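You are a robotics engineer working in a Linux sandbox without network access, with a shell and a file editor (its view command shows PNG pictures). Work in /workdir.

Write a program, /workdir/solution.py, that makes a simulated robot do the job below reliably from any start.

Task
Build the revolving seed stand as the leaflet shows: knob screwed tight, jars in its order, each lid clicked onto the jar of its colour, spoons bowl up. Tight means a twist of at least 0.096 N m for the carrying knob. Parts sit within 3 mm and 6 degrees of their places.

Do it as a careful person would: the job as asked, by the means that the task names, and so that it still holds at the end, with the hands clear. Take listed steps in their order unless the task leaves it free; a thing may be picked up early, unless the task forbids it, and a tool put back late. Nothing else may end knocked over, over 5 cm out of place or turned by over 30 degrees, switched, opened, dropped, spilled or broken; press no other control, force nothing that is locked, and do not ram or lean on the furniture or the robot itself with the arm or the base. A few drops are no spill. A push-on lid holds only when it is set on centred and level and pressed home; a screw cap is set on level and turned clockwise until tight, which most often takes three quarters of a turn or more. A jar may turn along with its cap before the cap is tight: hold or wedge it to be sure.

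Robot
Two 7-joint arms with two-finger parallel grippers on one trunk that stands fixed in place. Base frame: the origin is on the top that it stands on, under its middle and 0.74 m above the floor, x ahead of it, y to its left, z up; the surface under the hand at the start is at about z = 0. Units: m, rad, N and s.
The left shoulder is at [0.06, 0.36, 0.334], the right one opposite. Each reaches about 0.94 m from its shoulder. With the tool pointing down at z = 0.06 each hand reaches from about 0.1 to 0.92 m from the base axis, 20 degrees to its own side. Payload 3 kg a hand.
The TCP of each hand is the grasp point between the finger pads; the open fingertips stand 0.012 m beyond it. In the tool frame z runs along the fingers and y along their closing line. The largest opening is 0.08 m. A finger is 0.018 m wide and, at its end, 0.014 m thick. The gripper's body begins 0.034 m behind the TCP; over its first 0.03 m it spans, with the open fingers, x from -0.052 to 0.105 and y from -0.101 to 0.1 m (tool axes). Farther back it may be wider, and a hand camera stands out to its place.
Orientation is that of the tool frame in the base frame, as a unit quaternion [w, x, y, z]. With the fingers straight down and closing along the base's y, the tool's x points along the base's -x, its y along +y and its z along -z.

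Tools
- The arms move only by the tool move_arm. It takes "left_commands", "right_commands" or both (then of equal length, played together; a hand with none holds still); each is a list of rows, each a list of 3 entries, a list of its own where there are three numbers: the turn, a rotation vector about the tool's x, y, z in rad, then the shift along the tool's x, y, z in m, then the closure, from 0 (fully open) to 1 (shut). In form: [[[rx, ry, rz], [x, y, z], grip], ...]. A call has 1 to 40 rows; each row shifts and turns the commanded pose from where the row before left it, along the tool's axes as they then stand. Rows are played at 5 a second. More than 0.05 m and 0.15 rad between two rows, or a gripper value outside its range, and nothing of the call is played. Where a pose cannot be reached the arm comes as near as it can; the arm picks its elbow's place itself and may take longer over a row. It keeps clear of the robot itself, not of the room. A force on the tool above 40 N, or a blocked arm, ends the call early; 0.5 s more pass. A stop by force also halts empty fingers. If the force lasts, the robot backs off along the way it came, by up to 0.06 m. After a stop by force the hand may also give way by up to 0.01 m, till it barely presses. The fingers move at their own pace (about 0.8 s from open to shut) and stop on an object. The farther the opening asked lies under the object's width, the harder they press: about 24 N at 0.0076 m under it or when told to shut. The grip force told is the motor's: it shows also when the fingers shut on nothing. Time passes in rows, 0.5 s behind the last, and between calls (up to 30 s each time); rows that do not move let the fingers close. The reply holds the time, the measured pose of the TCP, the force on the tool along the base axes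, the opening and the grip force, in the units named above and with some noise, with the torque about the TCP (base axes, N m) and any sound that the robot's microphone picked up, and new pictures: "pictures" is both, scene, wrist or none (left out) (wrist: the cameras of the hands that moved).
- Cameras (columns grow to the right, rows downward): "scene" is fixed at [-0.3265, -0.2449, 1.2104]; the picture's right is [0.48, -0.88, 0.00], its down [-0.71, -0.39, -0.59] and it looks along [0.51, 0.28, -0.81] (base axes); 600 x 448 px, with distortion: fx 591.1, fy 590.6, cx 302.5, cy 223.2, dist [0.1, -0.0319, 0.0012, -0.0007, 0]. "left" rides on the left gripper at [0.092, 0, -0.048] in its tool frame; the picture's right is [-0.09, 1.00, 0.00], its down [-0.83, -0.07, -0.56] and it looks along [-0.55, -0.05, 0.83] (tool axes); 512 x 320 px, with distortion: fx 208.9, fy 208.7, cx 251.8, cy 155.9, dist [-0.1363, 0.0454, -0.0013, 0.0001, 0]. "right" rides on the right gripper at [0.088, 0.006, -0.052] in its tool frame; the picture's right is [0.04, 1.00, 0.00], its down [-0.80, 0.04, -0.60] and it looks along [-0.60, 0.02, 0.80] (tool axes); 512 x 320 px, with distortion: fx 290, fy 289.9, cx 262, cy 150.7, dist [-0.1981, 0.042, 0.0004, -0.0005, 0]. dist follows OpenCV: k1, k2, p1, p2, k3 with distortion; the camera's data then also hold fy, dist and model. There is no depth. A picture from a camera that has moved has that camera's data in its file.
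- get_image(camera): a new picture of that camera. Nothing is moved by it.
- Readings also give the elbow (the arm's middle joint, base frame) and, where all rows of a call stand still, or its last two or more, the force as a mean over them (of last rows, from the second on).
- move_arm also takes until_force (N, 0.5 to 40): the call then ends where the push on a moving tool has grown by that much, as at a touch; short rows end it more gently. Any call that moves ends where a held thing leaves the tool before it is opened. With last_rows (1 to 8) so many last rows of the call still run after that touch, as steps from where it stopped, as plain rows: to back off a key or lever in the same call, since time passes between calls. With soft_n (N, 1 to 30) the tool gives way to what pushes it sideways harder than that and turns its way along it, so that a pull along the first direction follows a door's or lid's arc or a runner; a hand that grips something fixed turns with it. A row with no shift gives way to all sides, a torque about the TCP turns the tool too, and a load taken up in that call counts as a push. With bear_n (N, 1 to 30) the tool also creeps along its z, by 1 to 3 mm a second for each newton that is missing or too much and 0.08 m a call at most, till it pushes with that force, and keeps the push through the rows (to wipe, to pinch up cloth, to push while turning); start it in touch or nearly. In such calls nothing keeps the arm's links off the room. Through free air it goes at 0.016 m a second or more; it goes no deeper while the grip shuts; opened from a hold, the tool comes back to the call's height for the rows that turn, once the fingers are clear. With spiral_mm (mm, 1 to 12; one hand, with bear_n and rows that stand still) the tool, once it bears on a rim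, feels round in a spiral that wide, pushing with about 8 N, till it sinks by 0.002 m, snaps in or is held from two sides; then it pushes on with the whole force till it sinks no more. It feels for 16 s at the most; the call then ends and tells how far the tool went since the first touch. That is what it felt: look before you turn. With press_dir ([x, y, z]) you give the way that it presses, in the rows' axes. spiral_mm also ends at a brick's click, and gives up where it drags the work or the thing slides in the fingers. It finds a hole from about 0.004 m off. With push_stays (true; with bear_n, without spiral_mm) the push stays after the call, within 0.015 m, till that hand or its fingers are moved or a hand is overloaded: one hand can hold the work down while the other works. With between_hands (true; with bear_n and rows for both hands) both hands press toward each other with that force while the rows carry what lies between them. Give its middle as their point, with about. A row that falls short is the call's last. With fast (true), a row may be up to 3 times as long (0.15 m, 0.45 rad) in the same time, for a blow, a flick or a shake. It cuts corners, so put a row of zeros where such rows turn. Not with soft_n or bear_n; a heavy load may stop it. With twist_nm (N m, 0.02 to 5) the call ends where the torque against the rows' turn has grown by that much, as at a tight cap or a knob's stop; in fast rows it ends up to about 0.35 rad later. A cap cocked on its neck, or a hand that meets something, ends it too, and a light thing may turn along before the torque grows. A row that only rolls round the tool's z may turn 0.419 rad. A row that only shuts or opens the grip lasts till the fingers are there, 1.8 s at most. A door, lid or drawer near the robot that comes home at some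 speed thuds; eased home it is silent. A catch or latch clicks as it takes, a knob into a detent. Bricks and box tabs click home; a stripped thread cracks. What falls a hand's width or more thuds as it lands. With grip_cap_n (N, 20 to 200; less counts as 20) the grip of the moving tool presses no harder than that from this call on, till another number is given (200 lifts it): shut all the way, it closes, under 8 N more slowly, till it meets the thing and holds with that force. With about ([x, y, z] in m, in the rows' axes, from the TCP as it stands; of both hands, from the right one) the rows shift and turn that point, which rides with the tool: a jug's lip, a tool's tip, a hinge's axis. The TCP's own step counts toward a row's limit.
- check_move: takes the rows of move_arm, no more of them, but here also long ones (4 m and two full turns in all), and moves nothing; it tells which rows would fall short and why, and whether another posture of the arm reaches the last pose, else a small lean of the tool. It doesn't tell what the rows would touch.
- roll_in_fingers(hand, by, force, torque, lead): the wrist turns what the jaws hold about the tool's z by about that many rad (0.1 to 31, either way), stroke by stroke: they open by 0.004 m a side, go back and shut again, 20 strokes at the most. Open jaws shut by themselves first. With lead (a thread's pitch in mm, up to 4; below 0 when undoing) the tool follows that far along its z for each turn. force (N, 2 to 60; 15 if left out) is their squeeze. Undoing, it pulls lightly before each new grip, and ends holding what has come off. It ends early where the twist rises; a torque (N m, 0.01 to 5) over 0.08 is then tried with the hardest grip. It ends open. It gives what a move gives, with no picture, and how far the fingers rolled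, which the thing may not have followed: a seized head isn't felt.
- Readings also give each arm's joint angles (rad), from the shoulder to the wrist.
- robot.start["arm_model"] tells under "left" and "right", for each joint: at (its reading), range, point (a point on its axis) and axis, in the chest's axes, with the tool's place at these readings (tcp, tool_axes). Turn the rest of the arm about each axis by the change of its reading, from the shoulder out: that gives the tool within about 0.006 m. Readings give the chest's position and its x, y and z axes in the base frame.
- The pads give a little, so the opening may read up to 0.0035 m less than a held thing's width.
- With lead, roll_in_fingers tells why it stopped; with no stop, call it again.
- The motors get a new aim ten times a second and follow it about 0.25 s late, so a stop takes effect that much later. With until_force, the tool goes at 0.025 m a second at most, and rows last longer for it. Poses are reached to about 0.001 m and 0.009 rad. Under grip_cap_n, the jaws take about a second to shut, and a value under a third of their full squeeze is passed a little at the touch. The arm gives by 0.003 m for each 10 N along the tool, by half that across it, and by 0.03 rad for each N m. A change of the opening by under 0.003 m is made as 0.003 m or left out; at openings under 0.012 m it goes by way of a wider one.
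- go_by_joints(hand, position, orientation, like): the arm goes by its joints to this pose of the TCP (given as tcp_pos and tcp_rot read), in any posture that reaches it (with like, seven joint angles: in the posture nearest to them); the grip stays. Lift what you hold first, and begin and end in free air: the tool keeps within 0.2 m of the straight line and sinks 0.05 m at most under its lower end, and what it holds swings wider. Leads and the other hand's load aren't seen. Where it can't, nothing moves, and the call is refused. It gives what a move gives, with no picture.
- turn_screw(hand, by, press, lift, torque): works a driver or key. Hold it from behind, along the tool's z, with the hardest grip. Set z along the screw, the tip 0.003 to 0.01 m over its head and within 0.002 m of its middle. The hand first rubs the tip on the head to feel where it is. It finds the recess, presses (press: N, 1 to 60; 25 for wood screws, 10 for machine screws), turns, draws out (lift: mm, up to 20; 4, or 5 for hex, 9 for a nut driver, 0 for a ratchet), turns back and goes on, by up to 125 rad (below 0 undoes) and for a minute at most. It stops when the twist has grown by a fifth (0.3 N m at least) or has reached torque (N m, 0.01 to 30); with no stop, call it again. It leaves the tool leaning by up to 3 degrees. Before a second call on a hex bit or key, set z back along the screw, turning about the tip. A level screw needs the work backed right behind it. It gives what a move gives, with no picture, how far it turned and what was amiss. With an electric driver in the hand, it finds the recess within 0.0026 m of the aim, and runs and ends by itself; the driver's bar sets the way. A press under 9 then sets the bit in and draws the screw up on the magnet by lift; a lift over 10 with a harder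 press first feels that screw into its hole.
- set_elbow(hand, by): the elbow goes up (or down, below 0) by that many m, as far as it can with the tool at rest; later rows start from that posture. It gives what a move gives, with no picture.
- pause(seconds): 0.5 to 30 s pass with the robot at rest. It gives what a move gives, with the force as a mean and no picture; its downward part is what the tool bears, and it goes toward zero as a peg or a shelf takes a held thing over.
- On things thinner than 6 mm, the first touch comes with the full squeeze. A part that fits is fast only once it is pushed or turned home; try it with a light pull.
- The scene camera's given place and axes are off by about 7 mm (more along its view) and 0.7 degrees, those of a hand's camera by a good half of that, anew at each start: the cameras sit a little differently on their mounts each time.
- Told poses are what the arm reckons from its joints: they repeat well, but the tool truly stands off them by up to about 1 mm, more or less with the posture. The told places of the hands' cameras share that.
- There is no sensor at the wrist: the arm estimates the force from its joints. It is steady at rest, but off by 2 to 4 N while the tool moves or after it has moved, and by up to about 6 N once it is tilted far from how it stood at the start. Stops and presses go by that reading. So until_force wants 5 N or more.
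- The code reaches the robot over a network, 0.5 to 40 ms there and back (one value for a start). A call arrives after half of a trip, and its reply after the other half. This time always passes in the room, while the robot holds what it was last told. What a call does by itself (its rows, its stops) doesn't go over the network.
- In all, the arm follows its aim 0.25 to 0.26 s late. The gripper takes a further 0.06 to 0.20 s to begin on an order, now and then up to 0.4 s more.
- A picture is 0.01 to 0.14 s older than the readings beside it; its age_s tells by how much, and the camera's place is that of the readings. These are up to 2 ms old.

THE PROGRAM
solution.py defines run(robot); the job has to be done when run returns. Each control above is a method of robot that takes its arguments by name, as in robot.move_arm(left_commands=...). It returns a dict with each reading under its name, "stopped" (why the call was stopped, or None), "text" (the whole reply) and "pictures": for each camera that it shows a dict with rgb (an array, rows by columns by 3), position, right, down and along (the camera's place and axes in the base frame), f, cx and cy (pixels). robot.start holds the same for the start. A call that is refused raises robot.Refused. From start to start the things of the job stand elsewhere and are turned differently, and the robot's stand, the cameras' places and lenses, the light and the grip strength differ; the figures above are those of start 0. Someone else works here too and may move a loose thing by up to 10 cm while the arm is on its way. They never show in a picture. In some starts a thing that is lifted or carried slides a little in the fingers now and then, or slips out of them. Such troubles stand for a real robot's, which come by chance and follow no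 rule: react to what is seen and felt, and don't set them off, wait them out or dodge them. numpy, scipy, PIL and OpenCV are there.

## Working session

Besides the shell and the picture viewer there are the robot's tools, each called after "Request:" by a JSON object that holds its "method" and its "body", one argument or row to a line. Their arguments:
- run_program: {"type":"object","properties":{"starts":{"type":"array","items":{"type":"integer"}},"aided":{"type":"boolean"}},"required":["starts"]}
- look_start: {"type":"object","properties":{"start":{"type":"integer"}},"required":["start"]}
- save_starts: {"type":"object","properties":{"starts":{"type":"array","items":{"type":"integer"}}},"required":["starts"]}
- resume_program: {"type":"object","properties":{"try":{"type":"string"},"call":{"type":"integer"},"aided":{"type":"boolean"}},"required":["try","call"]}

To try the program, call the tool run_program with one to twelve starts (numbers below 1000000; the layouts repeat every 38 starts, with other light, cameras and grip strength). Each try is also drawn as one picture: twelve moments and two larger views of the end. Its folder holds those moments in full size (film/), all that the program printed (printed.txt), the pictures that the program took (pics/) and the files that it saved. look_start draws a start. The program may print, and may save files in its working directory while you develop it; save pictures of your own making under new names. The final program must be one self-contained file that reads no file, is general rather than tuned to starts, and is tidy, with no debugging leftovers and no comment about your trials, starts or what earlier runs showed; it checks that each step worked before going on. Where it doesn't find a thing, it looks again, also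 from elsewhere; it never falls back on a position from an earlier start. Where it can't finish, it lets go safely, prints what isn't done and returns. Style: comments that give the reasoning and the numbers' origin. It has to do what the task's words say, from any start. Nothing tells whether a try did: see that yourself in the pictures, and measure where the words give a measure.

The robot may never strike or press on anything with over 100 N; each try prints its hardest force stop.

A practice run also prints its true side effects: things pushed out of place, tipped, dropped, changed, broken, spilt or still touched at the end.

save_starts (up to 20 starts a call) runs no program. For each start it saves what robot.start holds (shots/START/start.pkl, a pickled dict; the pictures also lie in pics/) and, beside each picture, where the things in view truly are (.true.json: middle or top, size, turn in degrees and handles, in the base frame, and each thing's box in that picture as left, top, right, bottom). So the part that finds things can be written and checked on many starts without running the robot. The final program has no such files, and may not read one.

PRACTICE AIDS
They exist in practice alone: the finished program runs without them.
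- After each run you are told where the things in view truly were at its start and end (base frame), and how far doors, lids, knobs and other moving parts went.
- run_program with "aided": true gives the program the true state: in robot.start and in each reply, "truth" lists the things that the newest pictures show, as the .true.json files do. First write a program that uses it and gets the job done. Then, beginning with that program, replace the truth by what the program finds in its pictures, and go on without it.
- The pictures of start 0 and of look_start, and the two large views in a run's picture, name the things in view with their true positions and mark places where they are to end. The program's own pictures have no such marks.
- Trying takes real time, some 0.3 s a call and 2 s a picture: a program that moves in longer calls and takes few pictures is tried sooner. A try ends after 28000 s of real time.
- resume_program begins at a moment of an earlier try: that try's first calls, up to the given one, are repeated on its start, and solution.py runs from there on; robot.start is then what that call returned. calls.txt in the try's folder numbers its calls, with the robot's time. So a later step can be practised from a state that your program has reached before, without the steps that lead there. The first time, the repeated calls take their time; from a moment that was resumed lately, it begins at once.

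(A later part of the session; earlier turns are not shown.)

View /tmp/s.png

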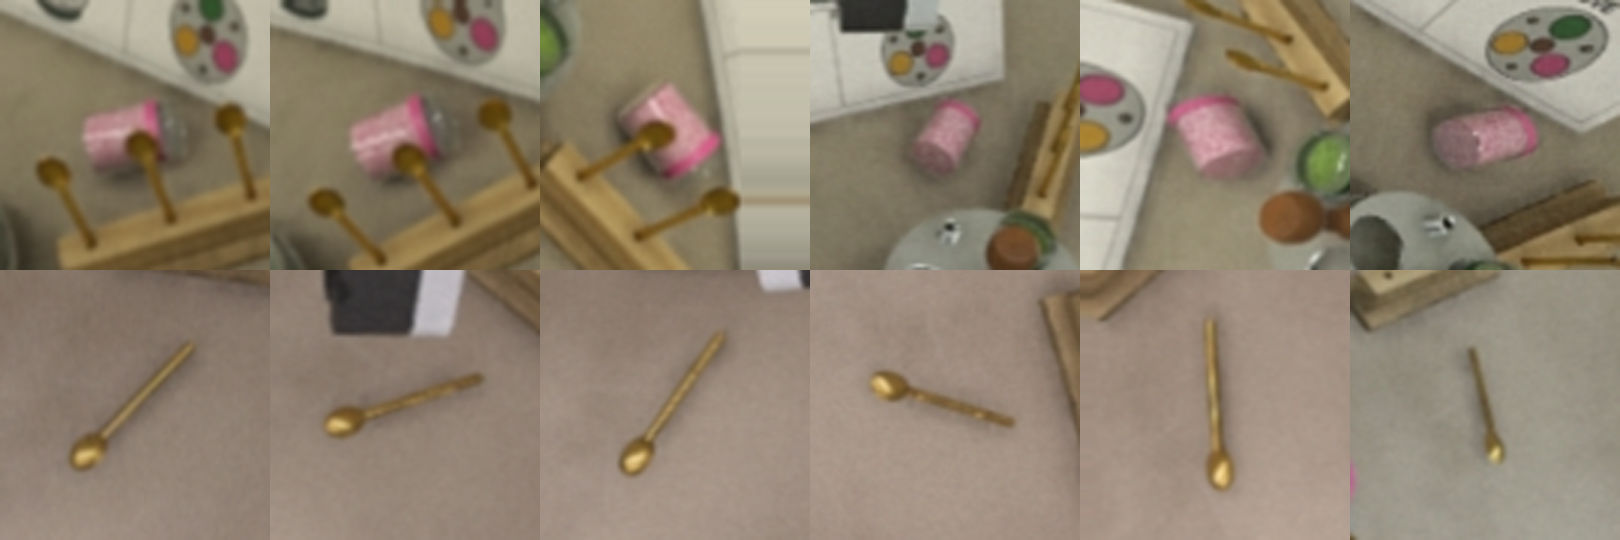

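```bash
cd /workdir && wc -l dev/*.py && cat dev/mk.sh && cat dev/p1_base.py dev/p2_things.py
```

```text
    5 dev/ed.py
   79 dev/hooks.py
   65 dev/p1_base.py
  203 dev/p2_room.py
  185 dev/p2_things.py
  228 dev/p2_vision.py
  282 dev/p3_arm.py
  183 dev/p4_plan.py
  337 dev/p5_job.py
   19 dev/t_survey.py
   38 dev/x0.py
  126 dev/x1.py
 1750 total
cd /workdir; cat dev/p1_base.py dev/p2_things.py dev/p2_vision.py dev/p2_room.py dev/p3_arm.py dev/p4_plan.py dev/p5_job.py > final.py
if [ "$1" = final ]; then cp final.py solution.py; else cat final.py dev/hooks.py > solution.py; echo "$1" >> solution.py; fi
python3 -c "import solution"; wc -l final.py
"""Build the revolving seed stand with two arms and their hand cameras.

Lengths are in mm and angles in rad; they are converted to metres only where the robot is
called. A hand pose is (x, y, z, yaw, lean): with yaw and lean 0 the fingers point down and the
camera is on the robot's side, and a positive lean swings the camera up, about the closing line.
"""
import itertools
from contextlib import contextmanager, suppress
from dataclasses import dataclass, field, replace
from functools import cached_property

import cv2
import numpy as np
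from scipy.ndimage import gaussian_filter1d
from scipy.spatial.transform import Rotation

UP = np.array([0.0, 0.0, 1.0])


class Setback(Exception):
    """A step did not work out; the caller looks again and retries."""


class NoWay(Setback):
    """A pose can't be reached; nothing has moved."""


def heading(angle):
    """Level unit vector(s) at these angles from the base's x."""
    return np.stack([np.cos(angle), np.sin(angle), np.zeros_like(angle, float)], -1)


def wrap(angle, period=2 * np.pi):
    return (angle + period / 2) % period - period / 2


def unit(vectors):
    return vectors / (np.linalg.norm(vectors, axis=-1, keepdims=True) + 1e-12)


def apart(a, b):
    """Distance between two places, seen from above."""
    return float(np.hypot(a[0] - b[0], a[1] - b[1]))


def turn(rotation_vector):
    return Rotation.from_rotvec(rotation_vector).as_matrix()


def turn_between(axes_from, axes_to):
    """Rotation vector, in the first axes, that leads to the second."""
    return Rotation.from_matrix(axes_from.T @ axes_to).as_rotvec()


def tool_axes(poses):
    return Rotation.from_euler("ZY", np.asarray(poses)[..., 3:] + [0, np.pi]).as_matrix()


def at_height(pose, z):
    return np.r_[pose[:2], z, pose[3:]]


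def raised(pose, by):
    return at_height(pose, pose[2] + by)



# ---------------------------------------------------------------------------------------------
# The things
# ---------------------------------------------------------------------------------------------

AROUND = heading(np.arange(48) * np.pi / 24)
THIRDS = np.arange(3) * 2 * np.pi / 3
COLOURS = ("green", "pink", "yellow")


def circle(z, radius, offset=0.0, angle=0.0):
    """An edge as rows of (point, tangent)."""
    around = heading(np.linspace(0, 2 * np.pi, int(np.clip(6 * radius, 24, 144)), endpoint=False))
    return np.stack([radius * around + offset * heading(angle) + z * UP, np.cross(UP, around)], 1)


def straight(a, b):
    points = np.linspace(a, b, 30)
    return np.stack([points, unit(np.gradient(points, axis=0))], 1)


class Shape:
    """A kind of part, with its z along its axis and its origin in the middle of its underside.

    profile: (z, radius[, radius along y]) from the bottom up, the solid whose outline is sought.
    marks: other edges that show. colour: log ratios red/green, green/blue and log brightness, each
    less the table's, so that light and colour cast drop out. patch: (z, radius) of the disc that
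    shows this colour. leeway: how far the brightness may stray. period: the turn after which it
    looks the same, if it isn't round. bulk: the cylinders (radius, top) that the hand keeps off.
    tray: the radius of a thin floor that hides what is under it.
    """

    def __init__(self, profile=(), marks=(), colour=None, patch=None, leeway=0.35, period=0, bulk=(), tray=0):
        self.colour, self.patch, self.leeway, self.period, self.tray = colour, patch, leeway, period, tray
        self.marks = np.concatenate([np.zeros((0, 2, 3)), *marks])
        self.profile = np.array([(row[0], row[1], row[-1]) for row in profile], float)
        if not profile:
            return
        self.bulk = bulk or [(self.profile[:, 1].max(), self.profile[-1, 0])]
        self.radius, self.height = np.max(self.bulk, axis=0)
        levels = [self.profile[0] * [1, 0, 0], self.profile[0]]
        for a, b in zip(self.profile, self.profile[1:]):
            levels += list(np.linspace(a, b, int((b[0] - a[0]) / 2.5) + 2)[1:])
        z, wide, deep = np.array(levels + [self.profile[-1] * [1, 0, 0]]).T
        self.mesh = mesh = np.c_[wide, deep, z][:, None] * (AROUND + UP)
        onward = np.roll(mesh, -1, 1)
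        self.face_centres = (mesh[1:] + mesh[:-1] + onward[1:] + onward[:-1]) / 4
        self.face_normals = np.cross(onward[1:] - mesh[:-1], mesh[1:] - onward[:-1])

    def edges(self, eye):
        """The marks, and the outline: where faces toward the eye meet faces turned from it."""
        if not len(self.profile):
            return self.marks
        mesh, shown = self.mesh, ((eye - self.face_centres) * self.face_normals).sum(-1) > 0
        level = np.stack([mesh, unit(np.roll(mesh, -1, 1) - np.roll(mesh, 1, 1))], 2)[1:-1]
        rising = np.stack([(mesh[1:] + mesh[:-1]) / 2, unit(mesh[1:] - mesh[:-1])], 2)
        return np.concatenate([self.marks, level[shown[1:] != shown[:-1]],
                               rising[shown != np.roll(shown, 1, 1)]])

    def holds(self, points):
        """Which points lie over 0.4 mm deep in the solid; less would let an outline hide itself."""
        (x, y, z), (levels, wide, deep) = np.moveaxis(points, -1, 0), self.profile.T
        within = np.hypot(x / np.interp(z, levels, wide - 0.4), y / np.interp(z, levels, deep - 0.4)) < 1
        in_tray = (np.hypot(x, y) < self.tray) & (z > 0) & (z < 2.6)
        return in_tray | within & (z > levels[0] + 0.4) & (z < levels[-1] - 0.4)


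# The sizes of the parts, measured in close pictures.
HOLE_RING, SOCKET_RING = 43.0, 56.0  # the plate's jar holes, and the spoon sockets opposite them
STEEL = (-0.04, -0.12, 0.15)
FOOT = Shape([(3.2, 61.7), (10.5, 61.9), (14, 45), (16, 4), (90, 4), (91, 3.2)],
             colour=(-0.21, 0, -0.65), patch=(12, 62), bulk=[(62, 17), (5, 91)])
BEARING = Shape([(0.3, 18.3), (10, 18.8)], [circle(10, 18.8), circle(9.5, 4.4)],
                STEEL, (8, 19), leeway=0.7)
DISH = Shape([(3, 11.8), (17.8, 11.8)], [circle(17.8, 11.8), circle(17.8, 4.2), circle(9.7, 72.8)],
             STEEL, (6, 73), leeway=0.7, bulk=[(73, 10), (12, 18)], tray=72)
SLEEVE = Shape([(0.9, 9.9), (15, 9.9)], colour=(-0.03, -0.09, -1.0), patch=(8, 11))
PLATE = Shape([(0.3, 72), (3.4, 72), (3.5, 11.7), (19.6, 11.7)],
              [circle(19.6, 11.7), circle(19.6, 4.2)]
              + [circle(3.5, 21.9, HOLE_RING, angle) for angle in THIRDS]
              + [circle(16.5, 6, -SOCKET_RING, angle) for angle in THIRDS],
              STEEL, (4, 72), leeway=0.7, period=THIRDS[1], bulk=[(72, 4), (62, 17), (12, 20)])
KNOB = Shape([(0, 11.9), (4, 11.9), (8.5, 8), (30, 7), (36, 8.8), (40, 14), (45, 15.1), (52.5, 15.1),
              (57.7, 11.7)], colour=(0.28, 0.18, -0.54), patch=(15, 22))
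SPOON = Shape([(0, 3), (76, 3), (80, 6.3, 2.6), (84, 8.3, 3.2), (88.5, 9, 3.4), (93, 8.4, 3.2),
               (97, 6.9, 2.6), (100, 4.6, 1.8), (102, 1, 0.6)],
              colour=(0.22, 0.7, -0.3), patch=(88, 9), period=np.pi)
# Clear glass hardly shows, so a jar is told by its coloured band.
JARS = {name: Shape([(44.1, 20.9), (51.6, 21.1)], [circle(51.6, 21.1)], colour, (40, 21), bulk=[(21, 62)])
        for name, colour in zip(COLOURS, [(-0.18, 0.34, -0.3), (0.23, -0.21, 0), (0.14, 0.51, 0)])}
LIDS = {name: Shape([(0.6, 23.1), (11.4, 23.3), (12, 22)], colour=colour, patch=(9, 24))
        for name, colour in zip(COLOURS, [(-0.5, 0.33, -0.36), (0.63, -0.47, 0), (0.16, 0.8, 0.26)])}
BLOCK = Shape([(0, 80, 14), (32, 80, 14)])  # as far as it hides the spoons
FINISHED = Shape([(0, 76), (140, 76)], bulk=[(76, 97), (16, 140)])  # the room that the stand will take

# How a loose part can rest: (tilt of its axis, height of its origin, where along it the colour shows).
# The knob lies on the rims of its base and head; the spoons stand in holes of their block.
RESTS = {KNOB: [(np.radians(86), 11.9, 32), (0, 0, 48)], SPOON: [(0, 8, 88)]}

# The leaflet is an A3 sheet that leans back by 30 degrees. Its origin is on the table, under the
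# middle of its view "from above"; x points away from the reader and y to the reader's left.
SHEET = np.array([[0, -1, 0], [0.5, 0, 0.866]])
SHEET_CORNERS = np.array([(-335, 253), (-335, -44), (85, -44), (85, 253)]) @ SHEET + 44 * UP
LEAFLET = Shape(marks=[straight(a, b) for a, b in zip(SHEET_CORNERS, SHEET_CORNERS[1:])]
                + [circle(0, 36)[::3, :, :2] @ SHEET + [44 * UP, 0 * UP]])
PRINTED = [(-0.45, 0.2, -0.55), (0.5, -0.4, -0.2), (0.16, 0.7, 0.05)]  # the three lids in that view
# The wall rises behind the table's far edge, which shows on both sides of the leaflet.
WALL = Shape(marks=[straight((0, side * 260, 0), (0, side * 580, 0)) for side in (-1, 1)])


@dataclass
class Handling:
    width: float  # between the pads
    grip: float  # the TCP's height over the part's origin
    entry: float = 0  # the origin's height over the table as it meets its seat's mouth
    home: float = 0  # and when it is all the way on
    floor: float = 0  # the part's own face under the fingertips
    leans: tuple = (0, 0.36, 0.72, -0.45)


SPINDLE_TOP = 91.0
# The palm is 34 mm behind the TCP, so the two lowest parts go down the spindle only in a leaning hand.
HANDLING = {
    FOOT: Handling(8, 66),
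    BEARING: Handling(36.5, 13.5, SPINDLE_TOP, 16.3, leans=(0.72,)),
    DISH: Handling(23.7, 17, SPINDLE_TOP, 26.4, floor=3.5, leans=(0.72,)),
    SLEEVE: Handling(18.5, 15, SPINDLE_TOP, 44.5),
    PLATE: Handling(23.7, 17, SPINDLE_TOP, 59.6, floor=3.5),
    KNOB: Handling(29, 48, SPINDLE_TOP, 79.8, leans=(0,)),
    SPOON: Handling(6, 71.5, 76.2, 29.3),
    **{shape: Handling(41, 57, 63.2, 29.3) for shape in JARS.values()},
    **{shape: Handling(46.2, 13.5, 91.3, 83) for shape in LIDS.values()},
}


@dataclass(eq=False)
class Thing:
    name: str
    shape: Shape
    place: np.ndarray = None  # None while it isn't known
    axes: np.ndarray = field(default_factory=lambda: np.eye(3))

    @property
    def yaw(self):
        return np.arctan2(self.axes[1, 0], self.axes[0, 0])

    @property
    def tilt(self):
        return np.arccos(np.clip(self.axes[2, 2], -1, 1))

    def along(self, z):
        return self.place + z * self.axes[:, 2]

    @property
    def lying(self):
        return self.tilt > 0.5

    @property
    def handling(self):
        return HANDLING[self.shape]

    @property
    def middle(self):
        return self.along(self.shape.height / 2)

    def local(self, points):
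        return (points - self.place) @ self.axes

    @property
    def rests(self):
        return RESTS.get(self.shape, [(0, 0, self.shape.patch[0])])

    def come_to_rest(self):
        """Let go on the table, it drops into the nearest of its resting poses."""
        tilt, lift, _ = min(self.rests, key=lambda rest: abs(rest[0] - self.tilt))
        yaw = np.arctan2(self.axes[1, 2], self.axes[0, 2]) if tilt else self.yaw
        self.place, self.axes = at_height(self.place, lift), turn(yaw * UP) @ turn([0, tilt, 0])

    def become(self, other):
        self.place, self.axes = other.place, other.axes

    def move(self, shift, rotation, pivot):
        self.place, self.axes = pivot + shift + rotation @ (self.place - pivot), rotation @ self.axes
        return self
```

```bash
cd /workdir && cat dev/p2_vision.py
```

```text
# ---------------------------------------------------------------------------------------------
# Seeing
# ---------------------------------------------------------------------------------------------

# How far a fit may move a thing: standard deviations of x, y, z and of the turns about them.
ON_TABLE = (10, 10, 0.05, 0.001, 0.001, 0.3)
IN_SEAT = (10, 10, 0.3, 0.03, 0.03, 0.3)
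ON_STAND = (10, 10, 0.2, 0.001, 0.001, 0.3)
IN_HAND = (2, 0.1, 0.5, 0.005, 0.08, 0.02)  # the pads centre a thing, but it can slide and swing between them
ON_ITS_WAY = (2, 2, 5, 0.05, 0.05, 0.3)
SEEN = 0.3  # the least agreement with the pictures at which an outline counts as found


def sample(image, pixels):
    """The image between its pixels; zero outside."""
    grid = pixels.reshape(-1, pixels.shape[-2], 2).astype(np.float32)
    return cv2.remap(image, grid, None, cv2.INTER_LINEAR).reshape(*pixels.shape[:-1], -1)


def grain(rgb, clear):
    """Each pixel's edge direction, and whether the pixel is clear.

    The angle is doubled, so that it doesn't matter which side is the darker one. All steps over
    about 4 grey levels a pixel count alike, and clutter averages out to zero.
    """
    smooth = cv2.GaussianBlur(rgb, (0, 0), 0.9)
    x, y = np.gradient(smooth, axis=1), np.gradient(smooth, axis=0)
    xx, xy, yy = (cv2.transform(product, np.ones((1, 3)) / 3) for product in (x * x, x * y, y * y))
    scale = clear / (xx + yy + 4 ** 2)
    return np.dstack([(xx - yy) * scale, 2 * xy * scale, clear])


class View:
    """A new picture from a hand's camera."""

    def __init__(self, arm, picture):
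        self.arm, self.picture = arm, picture
        self.told_axes = Rotation.from_matrix(
            np.array([picture[key] for key in ("right", "down", "along")]).T).as_matrix()
        self.rgb = picture["rgb"].astype(np.float32)
        clear = np.zeros(self.rgb.shape[:2], np.float32)
        clear[1:-1, 1:-1] = 1
        for side in (-1, 1):
            finger = np.array([(x, side * (arm.width / 2 + y), z) for x in (-10, 10) for y, z in
                               ((0, 12), (14, 12), (0, -13), (22, -6), (20, -36), (52, -36))])
            pixels = self.project(arm.tcp + finger @ arm.axes.T).clip(-2000, 2000)
            cv2.fillConvexPoly(clear, cv2.convexHull(pixels.astype(np.int32)), 0)
        self.clear = cv2.erode(clear, np.ones((7, 7)))
        self.grain = grain(self.rgb, self.clear)

    @property
    def eye(self):
        return (np.array(self.picture["position"]) * 1000 - self.arm.table * UP
                + self.told_axes @ self.arm.mount[:3])

    def project(self, points):
        lens = self.picture
        k1, k2, p1, p2, _ = lens["dist"]
        seen = (points - self.eye) @ (self.told_axes @ turn(self.arm.mount[3:]))
        x, y = (seen[..., k] / np.maximum(seen[..., 2], 1) for k in (0, 1))
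        # The lens's polynomial holds only as far as the picture's corners.
        reach = 1.6 * (lens["cx"] ** 2 + lens["cy"] ** 2) / lens["f"] ** 2
        square = np.minimum(x * x + y * y, reach)
        scale = 1 + square * (k1 + k2 * square) + 2 * (p1 * y + p2 * x) * (square < reach)
        return np.stack([lens["f"] * (x * scale + p2 * square) + lens["cx"],
                         lens["fy"] * (y * scale + p1 * square) + lens["cy"]], -1)

    def outline(self, group, others=()):
        """The group's edge points that nothing hides, and their normals in the picture."""
        eye, found = self.eye, []
        for thing in group:
            edges = thing.shape.edges(thing.local(eye)) @ thing.axes.T
            edges[:, 0] += thing.place
            found.append(edges)
        edges = np.concatenate(found)
        cells = (self.project(edges[:, 0]) / 2).round() @ [1, 1000]  # one point in two pixels will do
        edges = edges[np.unique(cells, return_index=True)[1]]
        for thing in [*group, *others]:
            if len(thing.shape.profile) and apart(thing.place, group[0].place) < 170:
                steps = np.arange(1, 2 * thing.shape.height + 60, 2.5)[:, None, None]
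                rays = edges[:, 0] + steps * unit(eye - edges[:, 0])
                edges = edges[~thing.shape.holds(thing.local(rays)).any(0)]
        onward = unit(self.project(edges[:, 0] + 0.1 * edges[:, 1]) - self.project(edges[:, 0]))
        return edges[:, 0], onward[:, ::-1] * [1, -1]

    def agreement(self, points, normals):
        """Sums over outline points: how well the picture's edges run along them, and how many show."""
        if not len(normals):
            return np.zeros((2, *points.shape[:-2]))
        cosine, sine, clear = np.moveaxis(sample(self.grain, self.project(points)), -1, 0)
        x, y = normals.T
        return np.array([cosine @ (x * x - y * y) + sine @ (2 * x * y), clear.sum(-1)])

    def offsets(self, points, normals, reach):
        """For each outline point: the pixels to the strongest edge near it, and whether there is one."""
        steps = np.arange(-reach - 1, reach + 1.1, 0.2)
        pixels = self.project(points)
        colours = sample(self.rgb, pixels[:, None] + steps[:, None] * normals[:, None])
        change = np.linalg.norm(gaussian_filter1d(colours, 3, axis=1, order=1, mode="nearest"), axis=2) * 5
        peaks = change[:, 1:-1] * (change[:, 1:-1] >= np.maximum(change[:, 2:], change[:, :-2]))
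        best = np.argmax(peaks * np.exp(-(steps[1:-1] / reach) ** 2), 1)
        return steps[1:-1][best], (peaks.max(1) > 4) & (sample(self.clear, pixels)[:, 0] > 0.99)

    @cached_property
    def tints(self):
        """Every pixel's colour as in Shape.colour. Most of the space between the arms is bare table."""
        red, green, blue = cv2.split(np.log(self.rgb + 10))
        tints = np.dstack([red - green, green - blue, (red + green) / 2])
        pixels = self.project(level_grid((300, 0), (150, 450), 15))
        seen = sample(self.clear, pixels)[..., 0] > 0.99
        return tints - np.median(sample(tints, pixels)[seen] if seen.sum() > 50 else tints[self.clear > 0], 0)

    def likeness(self, colour, leeway):
        """0 to 1 for each pixel. Cameras differ in saturation, so strong colours get more room."""
        spread = np.r_[np.array([0.05, 0.07]) + 0.25 * np.abs(colour[:2]), leeway]
        return (np.exp(-0.5 * (((self.tints - colour) / spread) ** 2).sum(2)) * self.clear).astype(np.float32)


def either_way(reach, step, direction=UP):
    """Shifts or turns along a direction, from -reach to reach."""
    count = int(reach / step + 0.5)
    return np.outer(step * np.arange(-count, count + 1), direction)


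def level_grid(centre, reach, step):
    """Points on the table, as rows by columns by 3."""
    counts = np.broadcast_to(reach, 2) // step
    x, y = np.meshgrid(*[middle + step * np.arange(-n, n + 1) for middle, n in zip(centre, counts)])
    return np.dstack([x, y, 0 * x]).astype(float)


def search(group, views, shifts=0 * UP, turns=(0 * UP,), others=(), pivot=None):
    """Try these shifts and turns on a rigid group; leave it where its outline lies best on edges.

    Returns the mean agreement there: 0.4 to 0.9 on the thing itself, about 0 on anything else.
    """
    pivot = group[0].place if pivot is None else pivot
    shifts = np.reshape(shifts, (-1, 1, 3))
    scores = []
    for rotation in turns:
        turned = [replace(thing).move(0, turn(rotation), pivot) for thing in group]
        outlines = [view.outline(turned, [thing for thing in others if thing not in group]) for view in views]
        total, count = sum(view.agreement(points + shifts, normals)
                           for view, (points, normals) in zip(views, outlines))
        scores.append(total / (count + 15))  # the 15 keeps a few stray points from scoring high
    row, column = np.unravel_index(np.argmax(scores), np.shape(scores))
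    for thing in group:
        thing.move(shifts[column, 0], turn(turns[row]), pivot)
    return scores[row][column]


def leverage(slopes, arms, axes):
    """Pixels across each edge for a shift along these axes and a turn about them."""
    return np.c_[slopes @ axes, np.cross(arms, slopes) @ axes]


def fit(groups, views, freedom, others=(), arms=(), reaches=(5, 3, 2, 1.5, 1.5)):
    """Draw rigid groups onto the nearest edges, to a fraction of a pixel (weighted Gauss-Newton).

    The freedom counts about a group's first thing, along level axes that are turned with it.
    With arms, their cameras' mounts are fitted too; these are told to about 4 mm and 0.4 degrees.
    """
    spread = np.concatenate([freedom] * len(groups) + [(4, 4, 6, 0.008, 0.008, 0.008)] * len(arms))
    moved = np.concatenate([np.zeros(6)] * len(groups) + [arm.mount for arm in arms])
    frames = [turn(group[0].yaw * UP) for group in groups]
    for reach in reaches:
        normal_matrix, pull = np.diag(spread ** -2), -moved / spread ** 2
        for (index, group), view in itertools.product(enumerate(groups), views):
            points, normals = view.outline(group, [thing for thing in others if thing not in group])
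            if not len(points):
                continue
            offsets, found = view.offsets(points, normals, reach)
            slopes = ((view.project(points + 0.01 * np.eye(3)[:, None]) - view.project(points))
                      * normals).sum(2).T / 0.01
            rows = np.zeros((len(points), len(spread) // 6, 6))
            rows[:, index] = leverage(slopes, points - group[0].place, frames[index])
            if view.arm in arms:
                rows[:, len(groups) + arms.index(view.arm)] = -leverage(slopes, points - view.eye, view.told_axes)
            rows = rows.reshape(len(points), -1)
            weighted = rows.T * found / (1 + (offsets / (reach / 3)) ** 2)
            normal_matrix += weighted @ rows
            pull += weighted @ offsets
        steps = np.linalg.solve(normal_matrix, pull)
        moved += steps
        for group, frame, step in zip(groups, frames, steps.reshape(-1, 6)):
            pivot = group[0].place
            for thing in group:
                thing.move(frame @ step[:3], turn(frame @ step[3:]), pivot)
        for arm, mount in zip(arms, moved.reshape(-1, 6)[len(groups):]):
            arm.mount = mount.copy()


TABLE_STEP = 3
TABLE = level_grid((330, 0), (480, 760), TABLE_STEP)


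def colour_map(views, colour, z, leeway=0.35):
    """How much each place at this height over the table has the colour, in all views that show it."""
    total, count = cv2.split(sum(sample(np.dstack([view.likeness(colour, leeway), view.clear]),
                                        view.project(TABLE + z * UP)) for view in views))
    return total / (count + 0.5)


def ring_map(views, z, radius):
    """How well a level circle about each place lies on edges, in all views that show it."""
    total = 0
    for view in views:
        pixels = view.project(TABLE + z * UP)
        total += grain(sample(view.rgb, pixels), cv2.erode(sample(view.clear, pixels), None))
    x, y, _ = cv2.split(level_grid((0, 0), radius + 6, TABLE_STEP))
    ring, doubled = np.exp(-((np.hypot(x, y) - radius) / 3) ** 2), 2 * np.arctan2(y, x)
    cosine, sine, count = (cv2.filter2D(layer, -1, kernel * ring / ring.sum()) for layer, kernel
                           in zip(cv2.split(total), (np.cos(doubled), np.sin(doubled), 1)))
    return np.maximum(cosine + sine, 0) / (count + 1)


def blurred(chart, radius):
    return cv2.GaussianBlur(chart, (0, 0), radius / TABLE_STEP)


def peaks(chart, count, spacing):
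    """The places of a chart's highest peaks."""
    for _ in range(count):
        place = TABLE.reshape(-1, 3)[np.argmax(chart)]
        chart = np.where(np.linalg.norm(TABLE - place, axis=2) < spacing, -1, chart)
        yield place
```

```bash
cd /workdir && cat dev/p2_room.py
```

```text
class Room:
    """What stands where."""

    def __init__(self):
        self.shoulders = []
        self.foot, self.bearing, self.dish, self.sleeve, self.plate, self.knob = self.column = [
            Thing("foot", FOOT), Thing("bearing", BEARING), Thing("dish", DISH),
            Thing("sleeve", SLEEVE), Thing("plate", PLATE), Thing("knob", KNOB)]
        self.jars = [Thing(name + " jar", JARS[name]) for name in COLOURS]
        self.lids = [Thing(name + " lid", LIDS[name]) for name in COLOURS]
        self.spoons = [Thing(f"spoon {number}", SPOON) for number in (1, 2, 3)]
        self.parts = self.column + self.jars + self.lids + self.spoons  # in the leaflet's order
        self.leaflet, self.wall = Thing("leaflet", LEAFLET), Thing("wall", WALL)
        self.block = Thing("spoon block", BLOCK)
        self.spread = np.zeros(len(AROUND))  # how far out parts have lain, in each direction
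        self.built = []
        self.clockwise = None  # whether green, pink and yellow follow each other so, from above

    @property
    def next_part(self):
        return next((part for part in self.parts if part not in self.built), None)

    def solids(self, skip=()):
        return [part for part in self.parts if part.place is not None and part not in skip]

    @property
    def screens(self):
        """All that may hide an outline."""
        return self.solids() + [self.block] * (self.block.place is not None)

    def gap(self, points, skip=(), wary=True):
        """The distance from each point to the nearest thing, the table apart.

        Wary: more than a hand's reach beyond where the parts lie, other people's things may stand.
        """
        x, y, z = np.moveaxis(points, -1, 0)

        def outside(*excesses):
            return np.sqrt(sum(np.maximum(excess, 0) ** 2 for excess in excesses))

        # The camera mast's foot, bracket and post, and the arms' bases.
        gaps = [outside(np.hypot(x, y) - 50, z - 70), outside(x - 68, abs(y) - 25, z - 135),
                outside(np.hypot(x + 0.23 * (z - 100), y) - 18)]
        gaps += [outside(np.hypot(np.maximum(x - shoulder[0], 0), y - shoulder[1]) - radius, z - top)
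                 for shoulder in self.shoulders for radius, top in ((86, 60), (76, 400))]
        if wary:
            gaps.append(outside(125 - (points @ AROUND.T - self.spread).max(-1), z - 125))
        if self.wall.place is not None:
            gaps.append(outside(-self.wall.local(points)[..., 0]))
        if self.leaflet.place is not None:
            ahead, left, _ = np.moveaxis(self.leaflet.local(points), -1, 0)
            gaps.append(outside(0.5 * (z - 44) - 0.866 * ahead - 5, abs(left - 125) - 218, z - 270))
        if self.block.place is not None:
            along, across, _ = np.moveaxis(abs(self.block.local(points)), -1, 0)
            gaps += [outside(along - 77, across - 27, z - 7), outside(along - 72, across - 15, z - 32)]
        for thing in self.solids(skip):
            ahead, left, up = np.moveaxis(thing.local(points), -1, 0)
            under = -up if thing.lying else 0  # the hand comes from above, so never under a thing
            gaps += [outside(np.hypot(ahead, left) - radius, up - top, under) for radius, top in thing.shape.bulk]
        return np.min(gaps, axis=0)

    # -- the stand ----------------------------------------------------------------------------

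    def spoke(self, part):
        """The direction from the spindle to the place of a jar, lid or spoon."""
        slot = (self.parts.index(part) - len(self.column)) % 3
        return self.plate.yaw + (-1 if self.clockwise else 1) * THIRDS[slot] + np.pi * (part in self.spoons)

    def seat(self, part):
        """Where a part's origin is to end."""
        if part in self.column:
            place = self.foot.along(SPINDLE_TOP)
        elif part in self.lids:
            place = self.jars[self.lids.index(part)].along(58)
        else:
            ring = HOLE_RING if part in self.jars else SOCKET_RING
            place = self.plate.place + ring * heading(self.spoke(part))
        return at_height(place, part.handling.home)

    def is_started(self, part):
        """Whether it is on the spindle, in its hole or on its jar, if perhaps not all the way."""
        return (part is self.next_part and part.place is not None and apart(part.place, self.seat(part)) < 6
                and 10 < part.place[2] < part.handling.entry - 1.5)

    def see_on_seat(self, part, views):
        """Seek a part anywhere between its seat's mouth and home; True if it is there."""
        handling = part.handling
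        trial = replace(part, place=self.seat(part), axes=turn(part.yaw * UP))
        heights = np.outer(np.arange(-2, handling.entry - handling.home + 2, 1.5), UP)
        others = [thing for thing in self.screens if thing is not part]
        search([trial], views, level_grid((0, 0), 4.5, 1.5)[:, :, None] + heights,
               either_way(part.shape.period / 2, 0.07), others)
        fit([[trial]], views, ON_ITS_WAY, others)
        if search([trial], views, others=others) < SEEN + 0.1 or trial.place[2] < handling.home - 4:
            return False
        part.become(trial)
        return True

    def see_stand(self, views, reach=12):
        """Bring the stand up to date as a whole, then its jars and spoons, which have play."""
        column = [thing for thing in self.column if thing in self.built or self.is_started(thing)]
        before = replace(self.foot)
        search(column, views, level_grid((0, 0), reach, 2))
        if self.plate in column:
            search(column, views, turns=either_way(THIRDS[1] / 2, 0.035))
        for thing in self.built[len(column):]:
            thing.move(self.foot.place - before.place, self.foot.axes @ before.axes.T, before.place)
        fit([column], views, ON_STAND, self.screens)
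        if self.plate in column:
            fit([[self.plate]], views, IN_SEAT, self.screens, reaches=(3, 2, 1.5))
        jars = [[jar] + [lid] * (lid in self.built) for jar, lid in zip(self.jars, self.lids) if jar in self.built]
        if jars:
            fit(jars, views, IN_SEAT, self.screens)
        return search(column, views, others=self.screens)

    # -- finding ------------------------------------------------------------------------------

    def find_stand(self, views):
        """The stand, where it was or else within reach of a push; and whether the next part is on it."""
        part, before = self.next_part, [replace(thing) for thing in self.built]
        if part is not None and not self.see_on_seat(part, views):
            part.place = None
        if self.see_stand(views) < SEEN + 0.1 and self.see_stand(views, reach=110) < SEEN:
            for thing, was in zip(self.built, before):
                thing.become(was)
            if self.built != [self.foot]:
                raise Setback("the stand wasn't found")
            self.built.clear()

    def find_leaflet(self, views):
        """The leaflet, by its three lids side by side; their order; and the wall behind it."""
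        chart = np.prod([blurred(colour_map(views, colour, 44), 16) for colour in PRINTED], axis=0)
        tries = [replace(self.leaflet, place=place) for place in peaks(chart, 3, 50)]
        scores = [search([leaflet], views, level_grid((0, 0), 24, 4), either_way(0.9, 0.02)) for leaflet in tries]
        if max(scores) < SEEN:
            raise Setback("the leaflet wasn't found")
        self.leaflet = leaflet = tries[np.argmax(scores)]
        fit([[leaflet]], views, ON_TABLE)
        # The lids are drawn 21.5 mm from the middle; each colour's direction is its weighted mean.
        ring = leaflet.place + (21.5 * AROUND[:, :2] @ SHEET + 44 * UP) @ leaflet.axes.T
        green, pink, yellow = (
            unit(sum(sample(view.likeness(colour, 0.5), view.project(ring))[:, 0] for view in views) @ AROUND)
            for colour in PRINTED)
        self.clockwise = np.cross(pink - green, yellow - green)[2] < 0
        # The leaflet's prop ends 170 mm behind it. Without a clear edge, the wall is taken to be there.
        self.wall.become(replace(leaflet, place=leaflet.place + leaflet.axes @ [170, 125, 0]))
        wall, away = replace(self.wall), leaflet.axes[:, 0]
        if search([wall], views, np.outer(np.arange(-20, 200, 3), away), either_way(0.35, 0.007)) > 0.2:
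            self.wall = wall

    def find(self, thing, views):
        """Seek a loose thing all over the table: by colour, then by outline at the likeliest places."""
        shape, thing.place, best = thing.shape, None, 0
        radius = shape.patch[1]
        for tilt, lift, along in thing.rests:
            axes = turn([0, tilt, 0])
            z = lift + along * axes[2, 2]
            chart = colour_map(views, shape.colour, z, shape.leeway)
            if shape in RESTS:
                chart = blurred(chart, radius / 2) - blurred(chart, 1.2 * radius)
            else:
                chart = blurred(chart, radius / 2) * ring_map(views, z, radius)
            chart *= self.gap(TABLE + z * UP, wary=False) > 0.6 * radius
            turns = either_way(np.pi if tilt else shape.period / 2, 0.13 if shape is PLATE else 0.3)
            for place in peaks(chart, 4, radius + 10):
                likely = chart[(TABLE == place).all(2)][0]
                near = [view for view in views if sample(view.clear, view.project(place[None] + z * UP)) > 0]
                if likely < 0.02 or not near:
                    continue
                trial = replace(thing, place=at_height(place - along * axes[:, 2], lift), axes=axes)
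                search([trial], near, level_grid((0, 0), 12, 2), turns, pivot=place)
                fit([[trial]], near, IN_SEAT if shape is SPOON else ON_TABLE, reaches=(3, 2))
                agreement = search([trial], near, others=self.screens)
                if agreement > SEEN and agreement * np.sqrt(likely) > best:
                    found, best = trial, agreement * np.sqrt(likely)
        if best:
            thing.become(found)

    def find_all(self, views, arms=()):
        """Find every loose part. The plain ones come first: they rule out places for the others,
        and with arms they serve to set those arms' cameras right for the fine ones."""
        def find_each(things):
            for thing in things:
                if thing.place is None:
                    self.find(thing, views)

        for part in self.parts:
            if part not in self.built and not self.is_started(part):
                part.place = None
        find_each([*self.lids, *self.jars, self.foot])
        if arms:
            fit([[thing] for thing in self.solids(self.built[1:]) + [self.leaflet]], views, ON_TABLE, self.screens,
                arms, reaches=(8, 6, 4, 3, 2))
        find_each([self.plate, self.dish, *self.spoons])
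        standing = [spoon.place for spoon in self.solids(self.built) if spoon in self.spoons and not spoon.lying]
        if len(standing) == 3:
            a, b = max(itertools.combinations(standing, 2), key=lambda pair: apart(*pair))
            self.block.place = at_height((a + b) / 2, 0)
            self.block.axes = turn(np.arctan2(*(b - a)[1::-1]) * UP)
        find_each([self.knob, self.sleeve, self.bearing])
        self.spread = np.max([self.spread] + [AROUND @ part.middle for part in self.solids()], axis=0)
```

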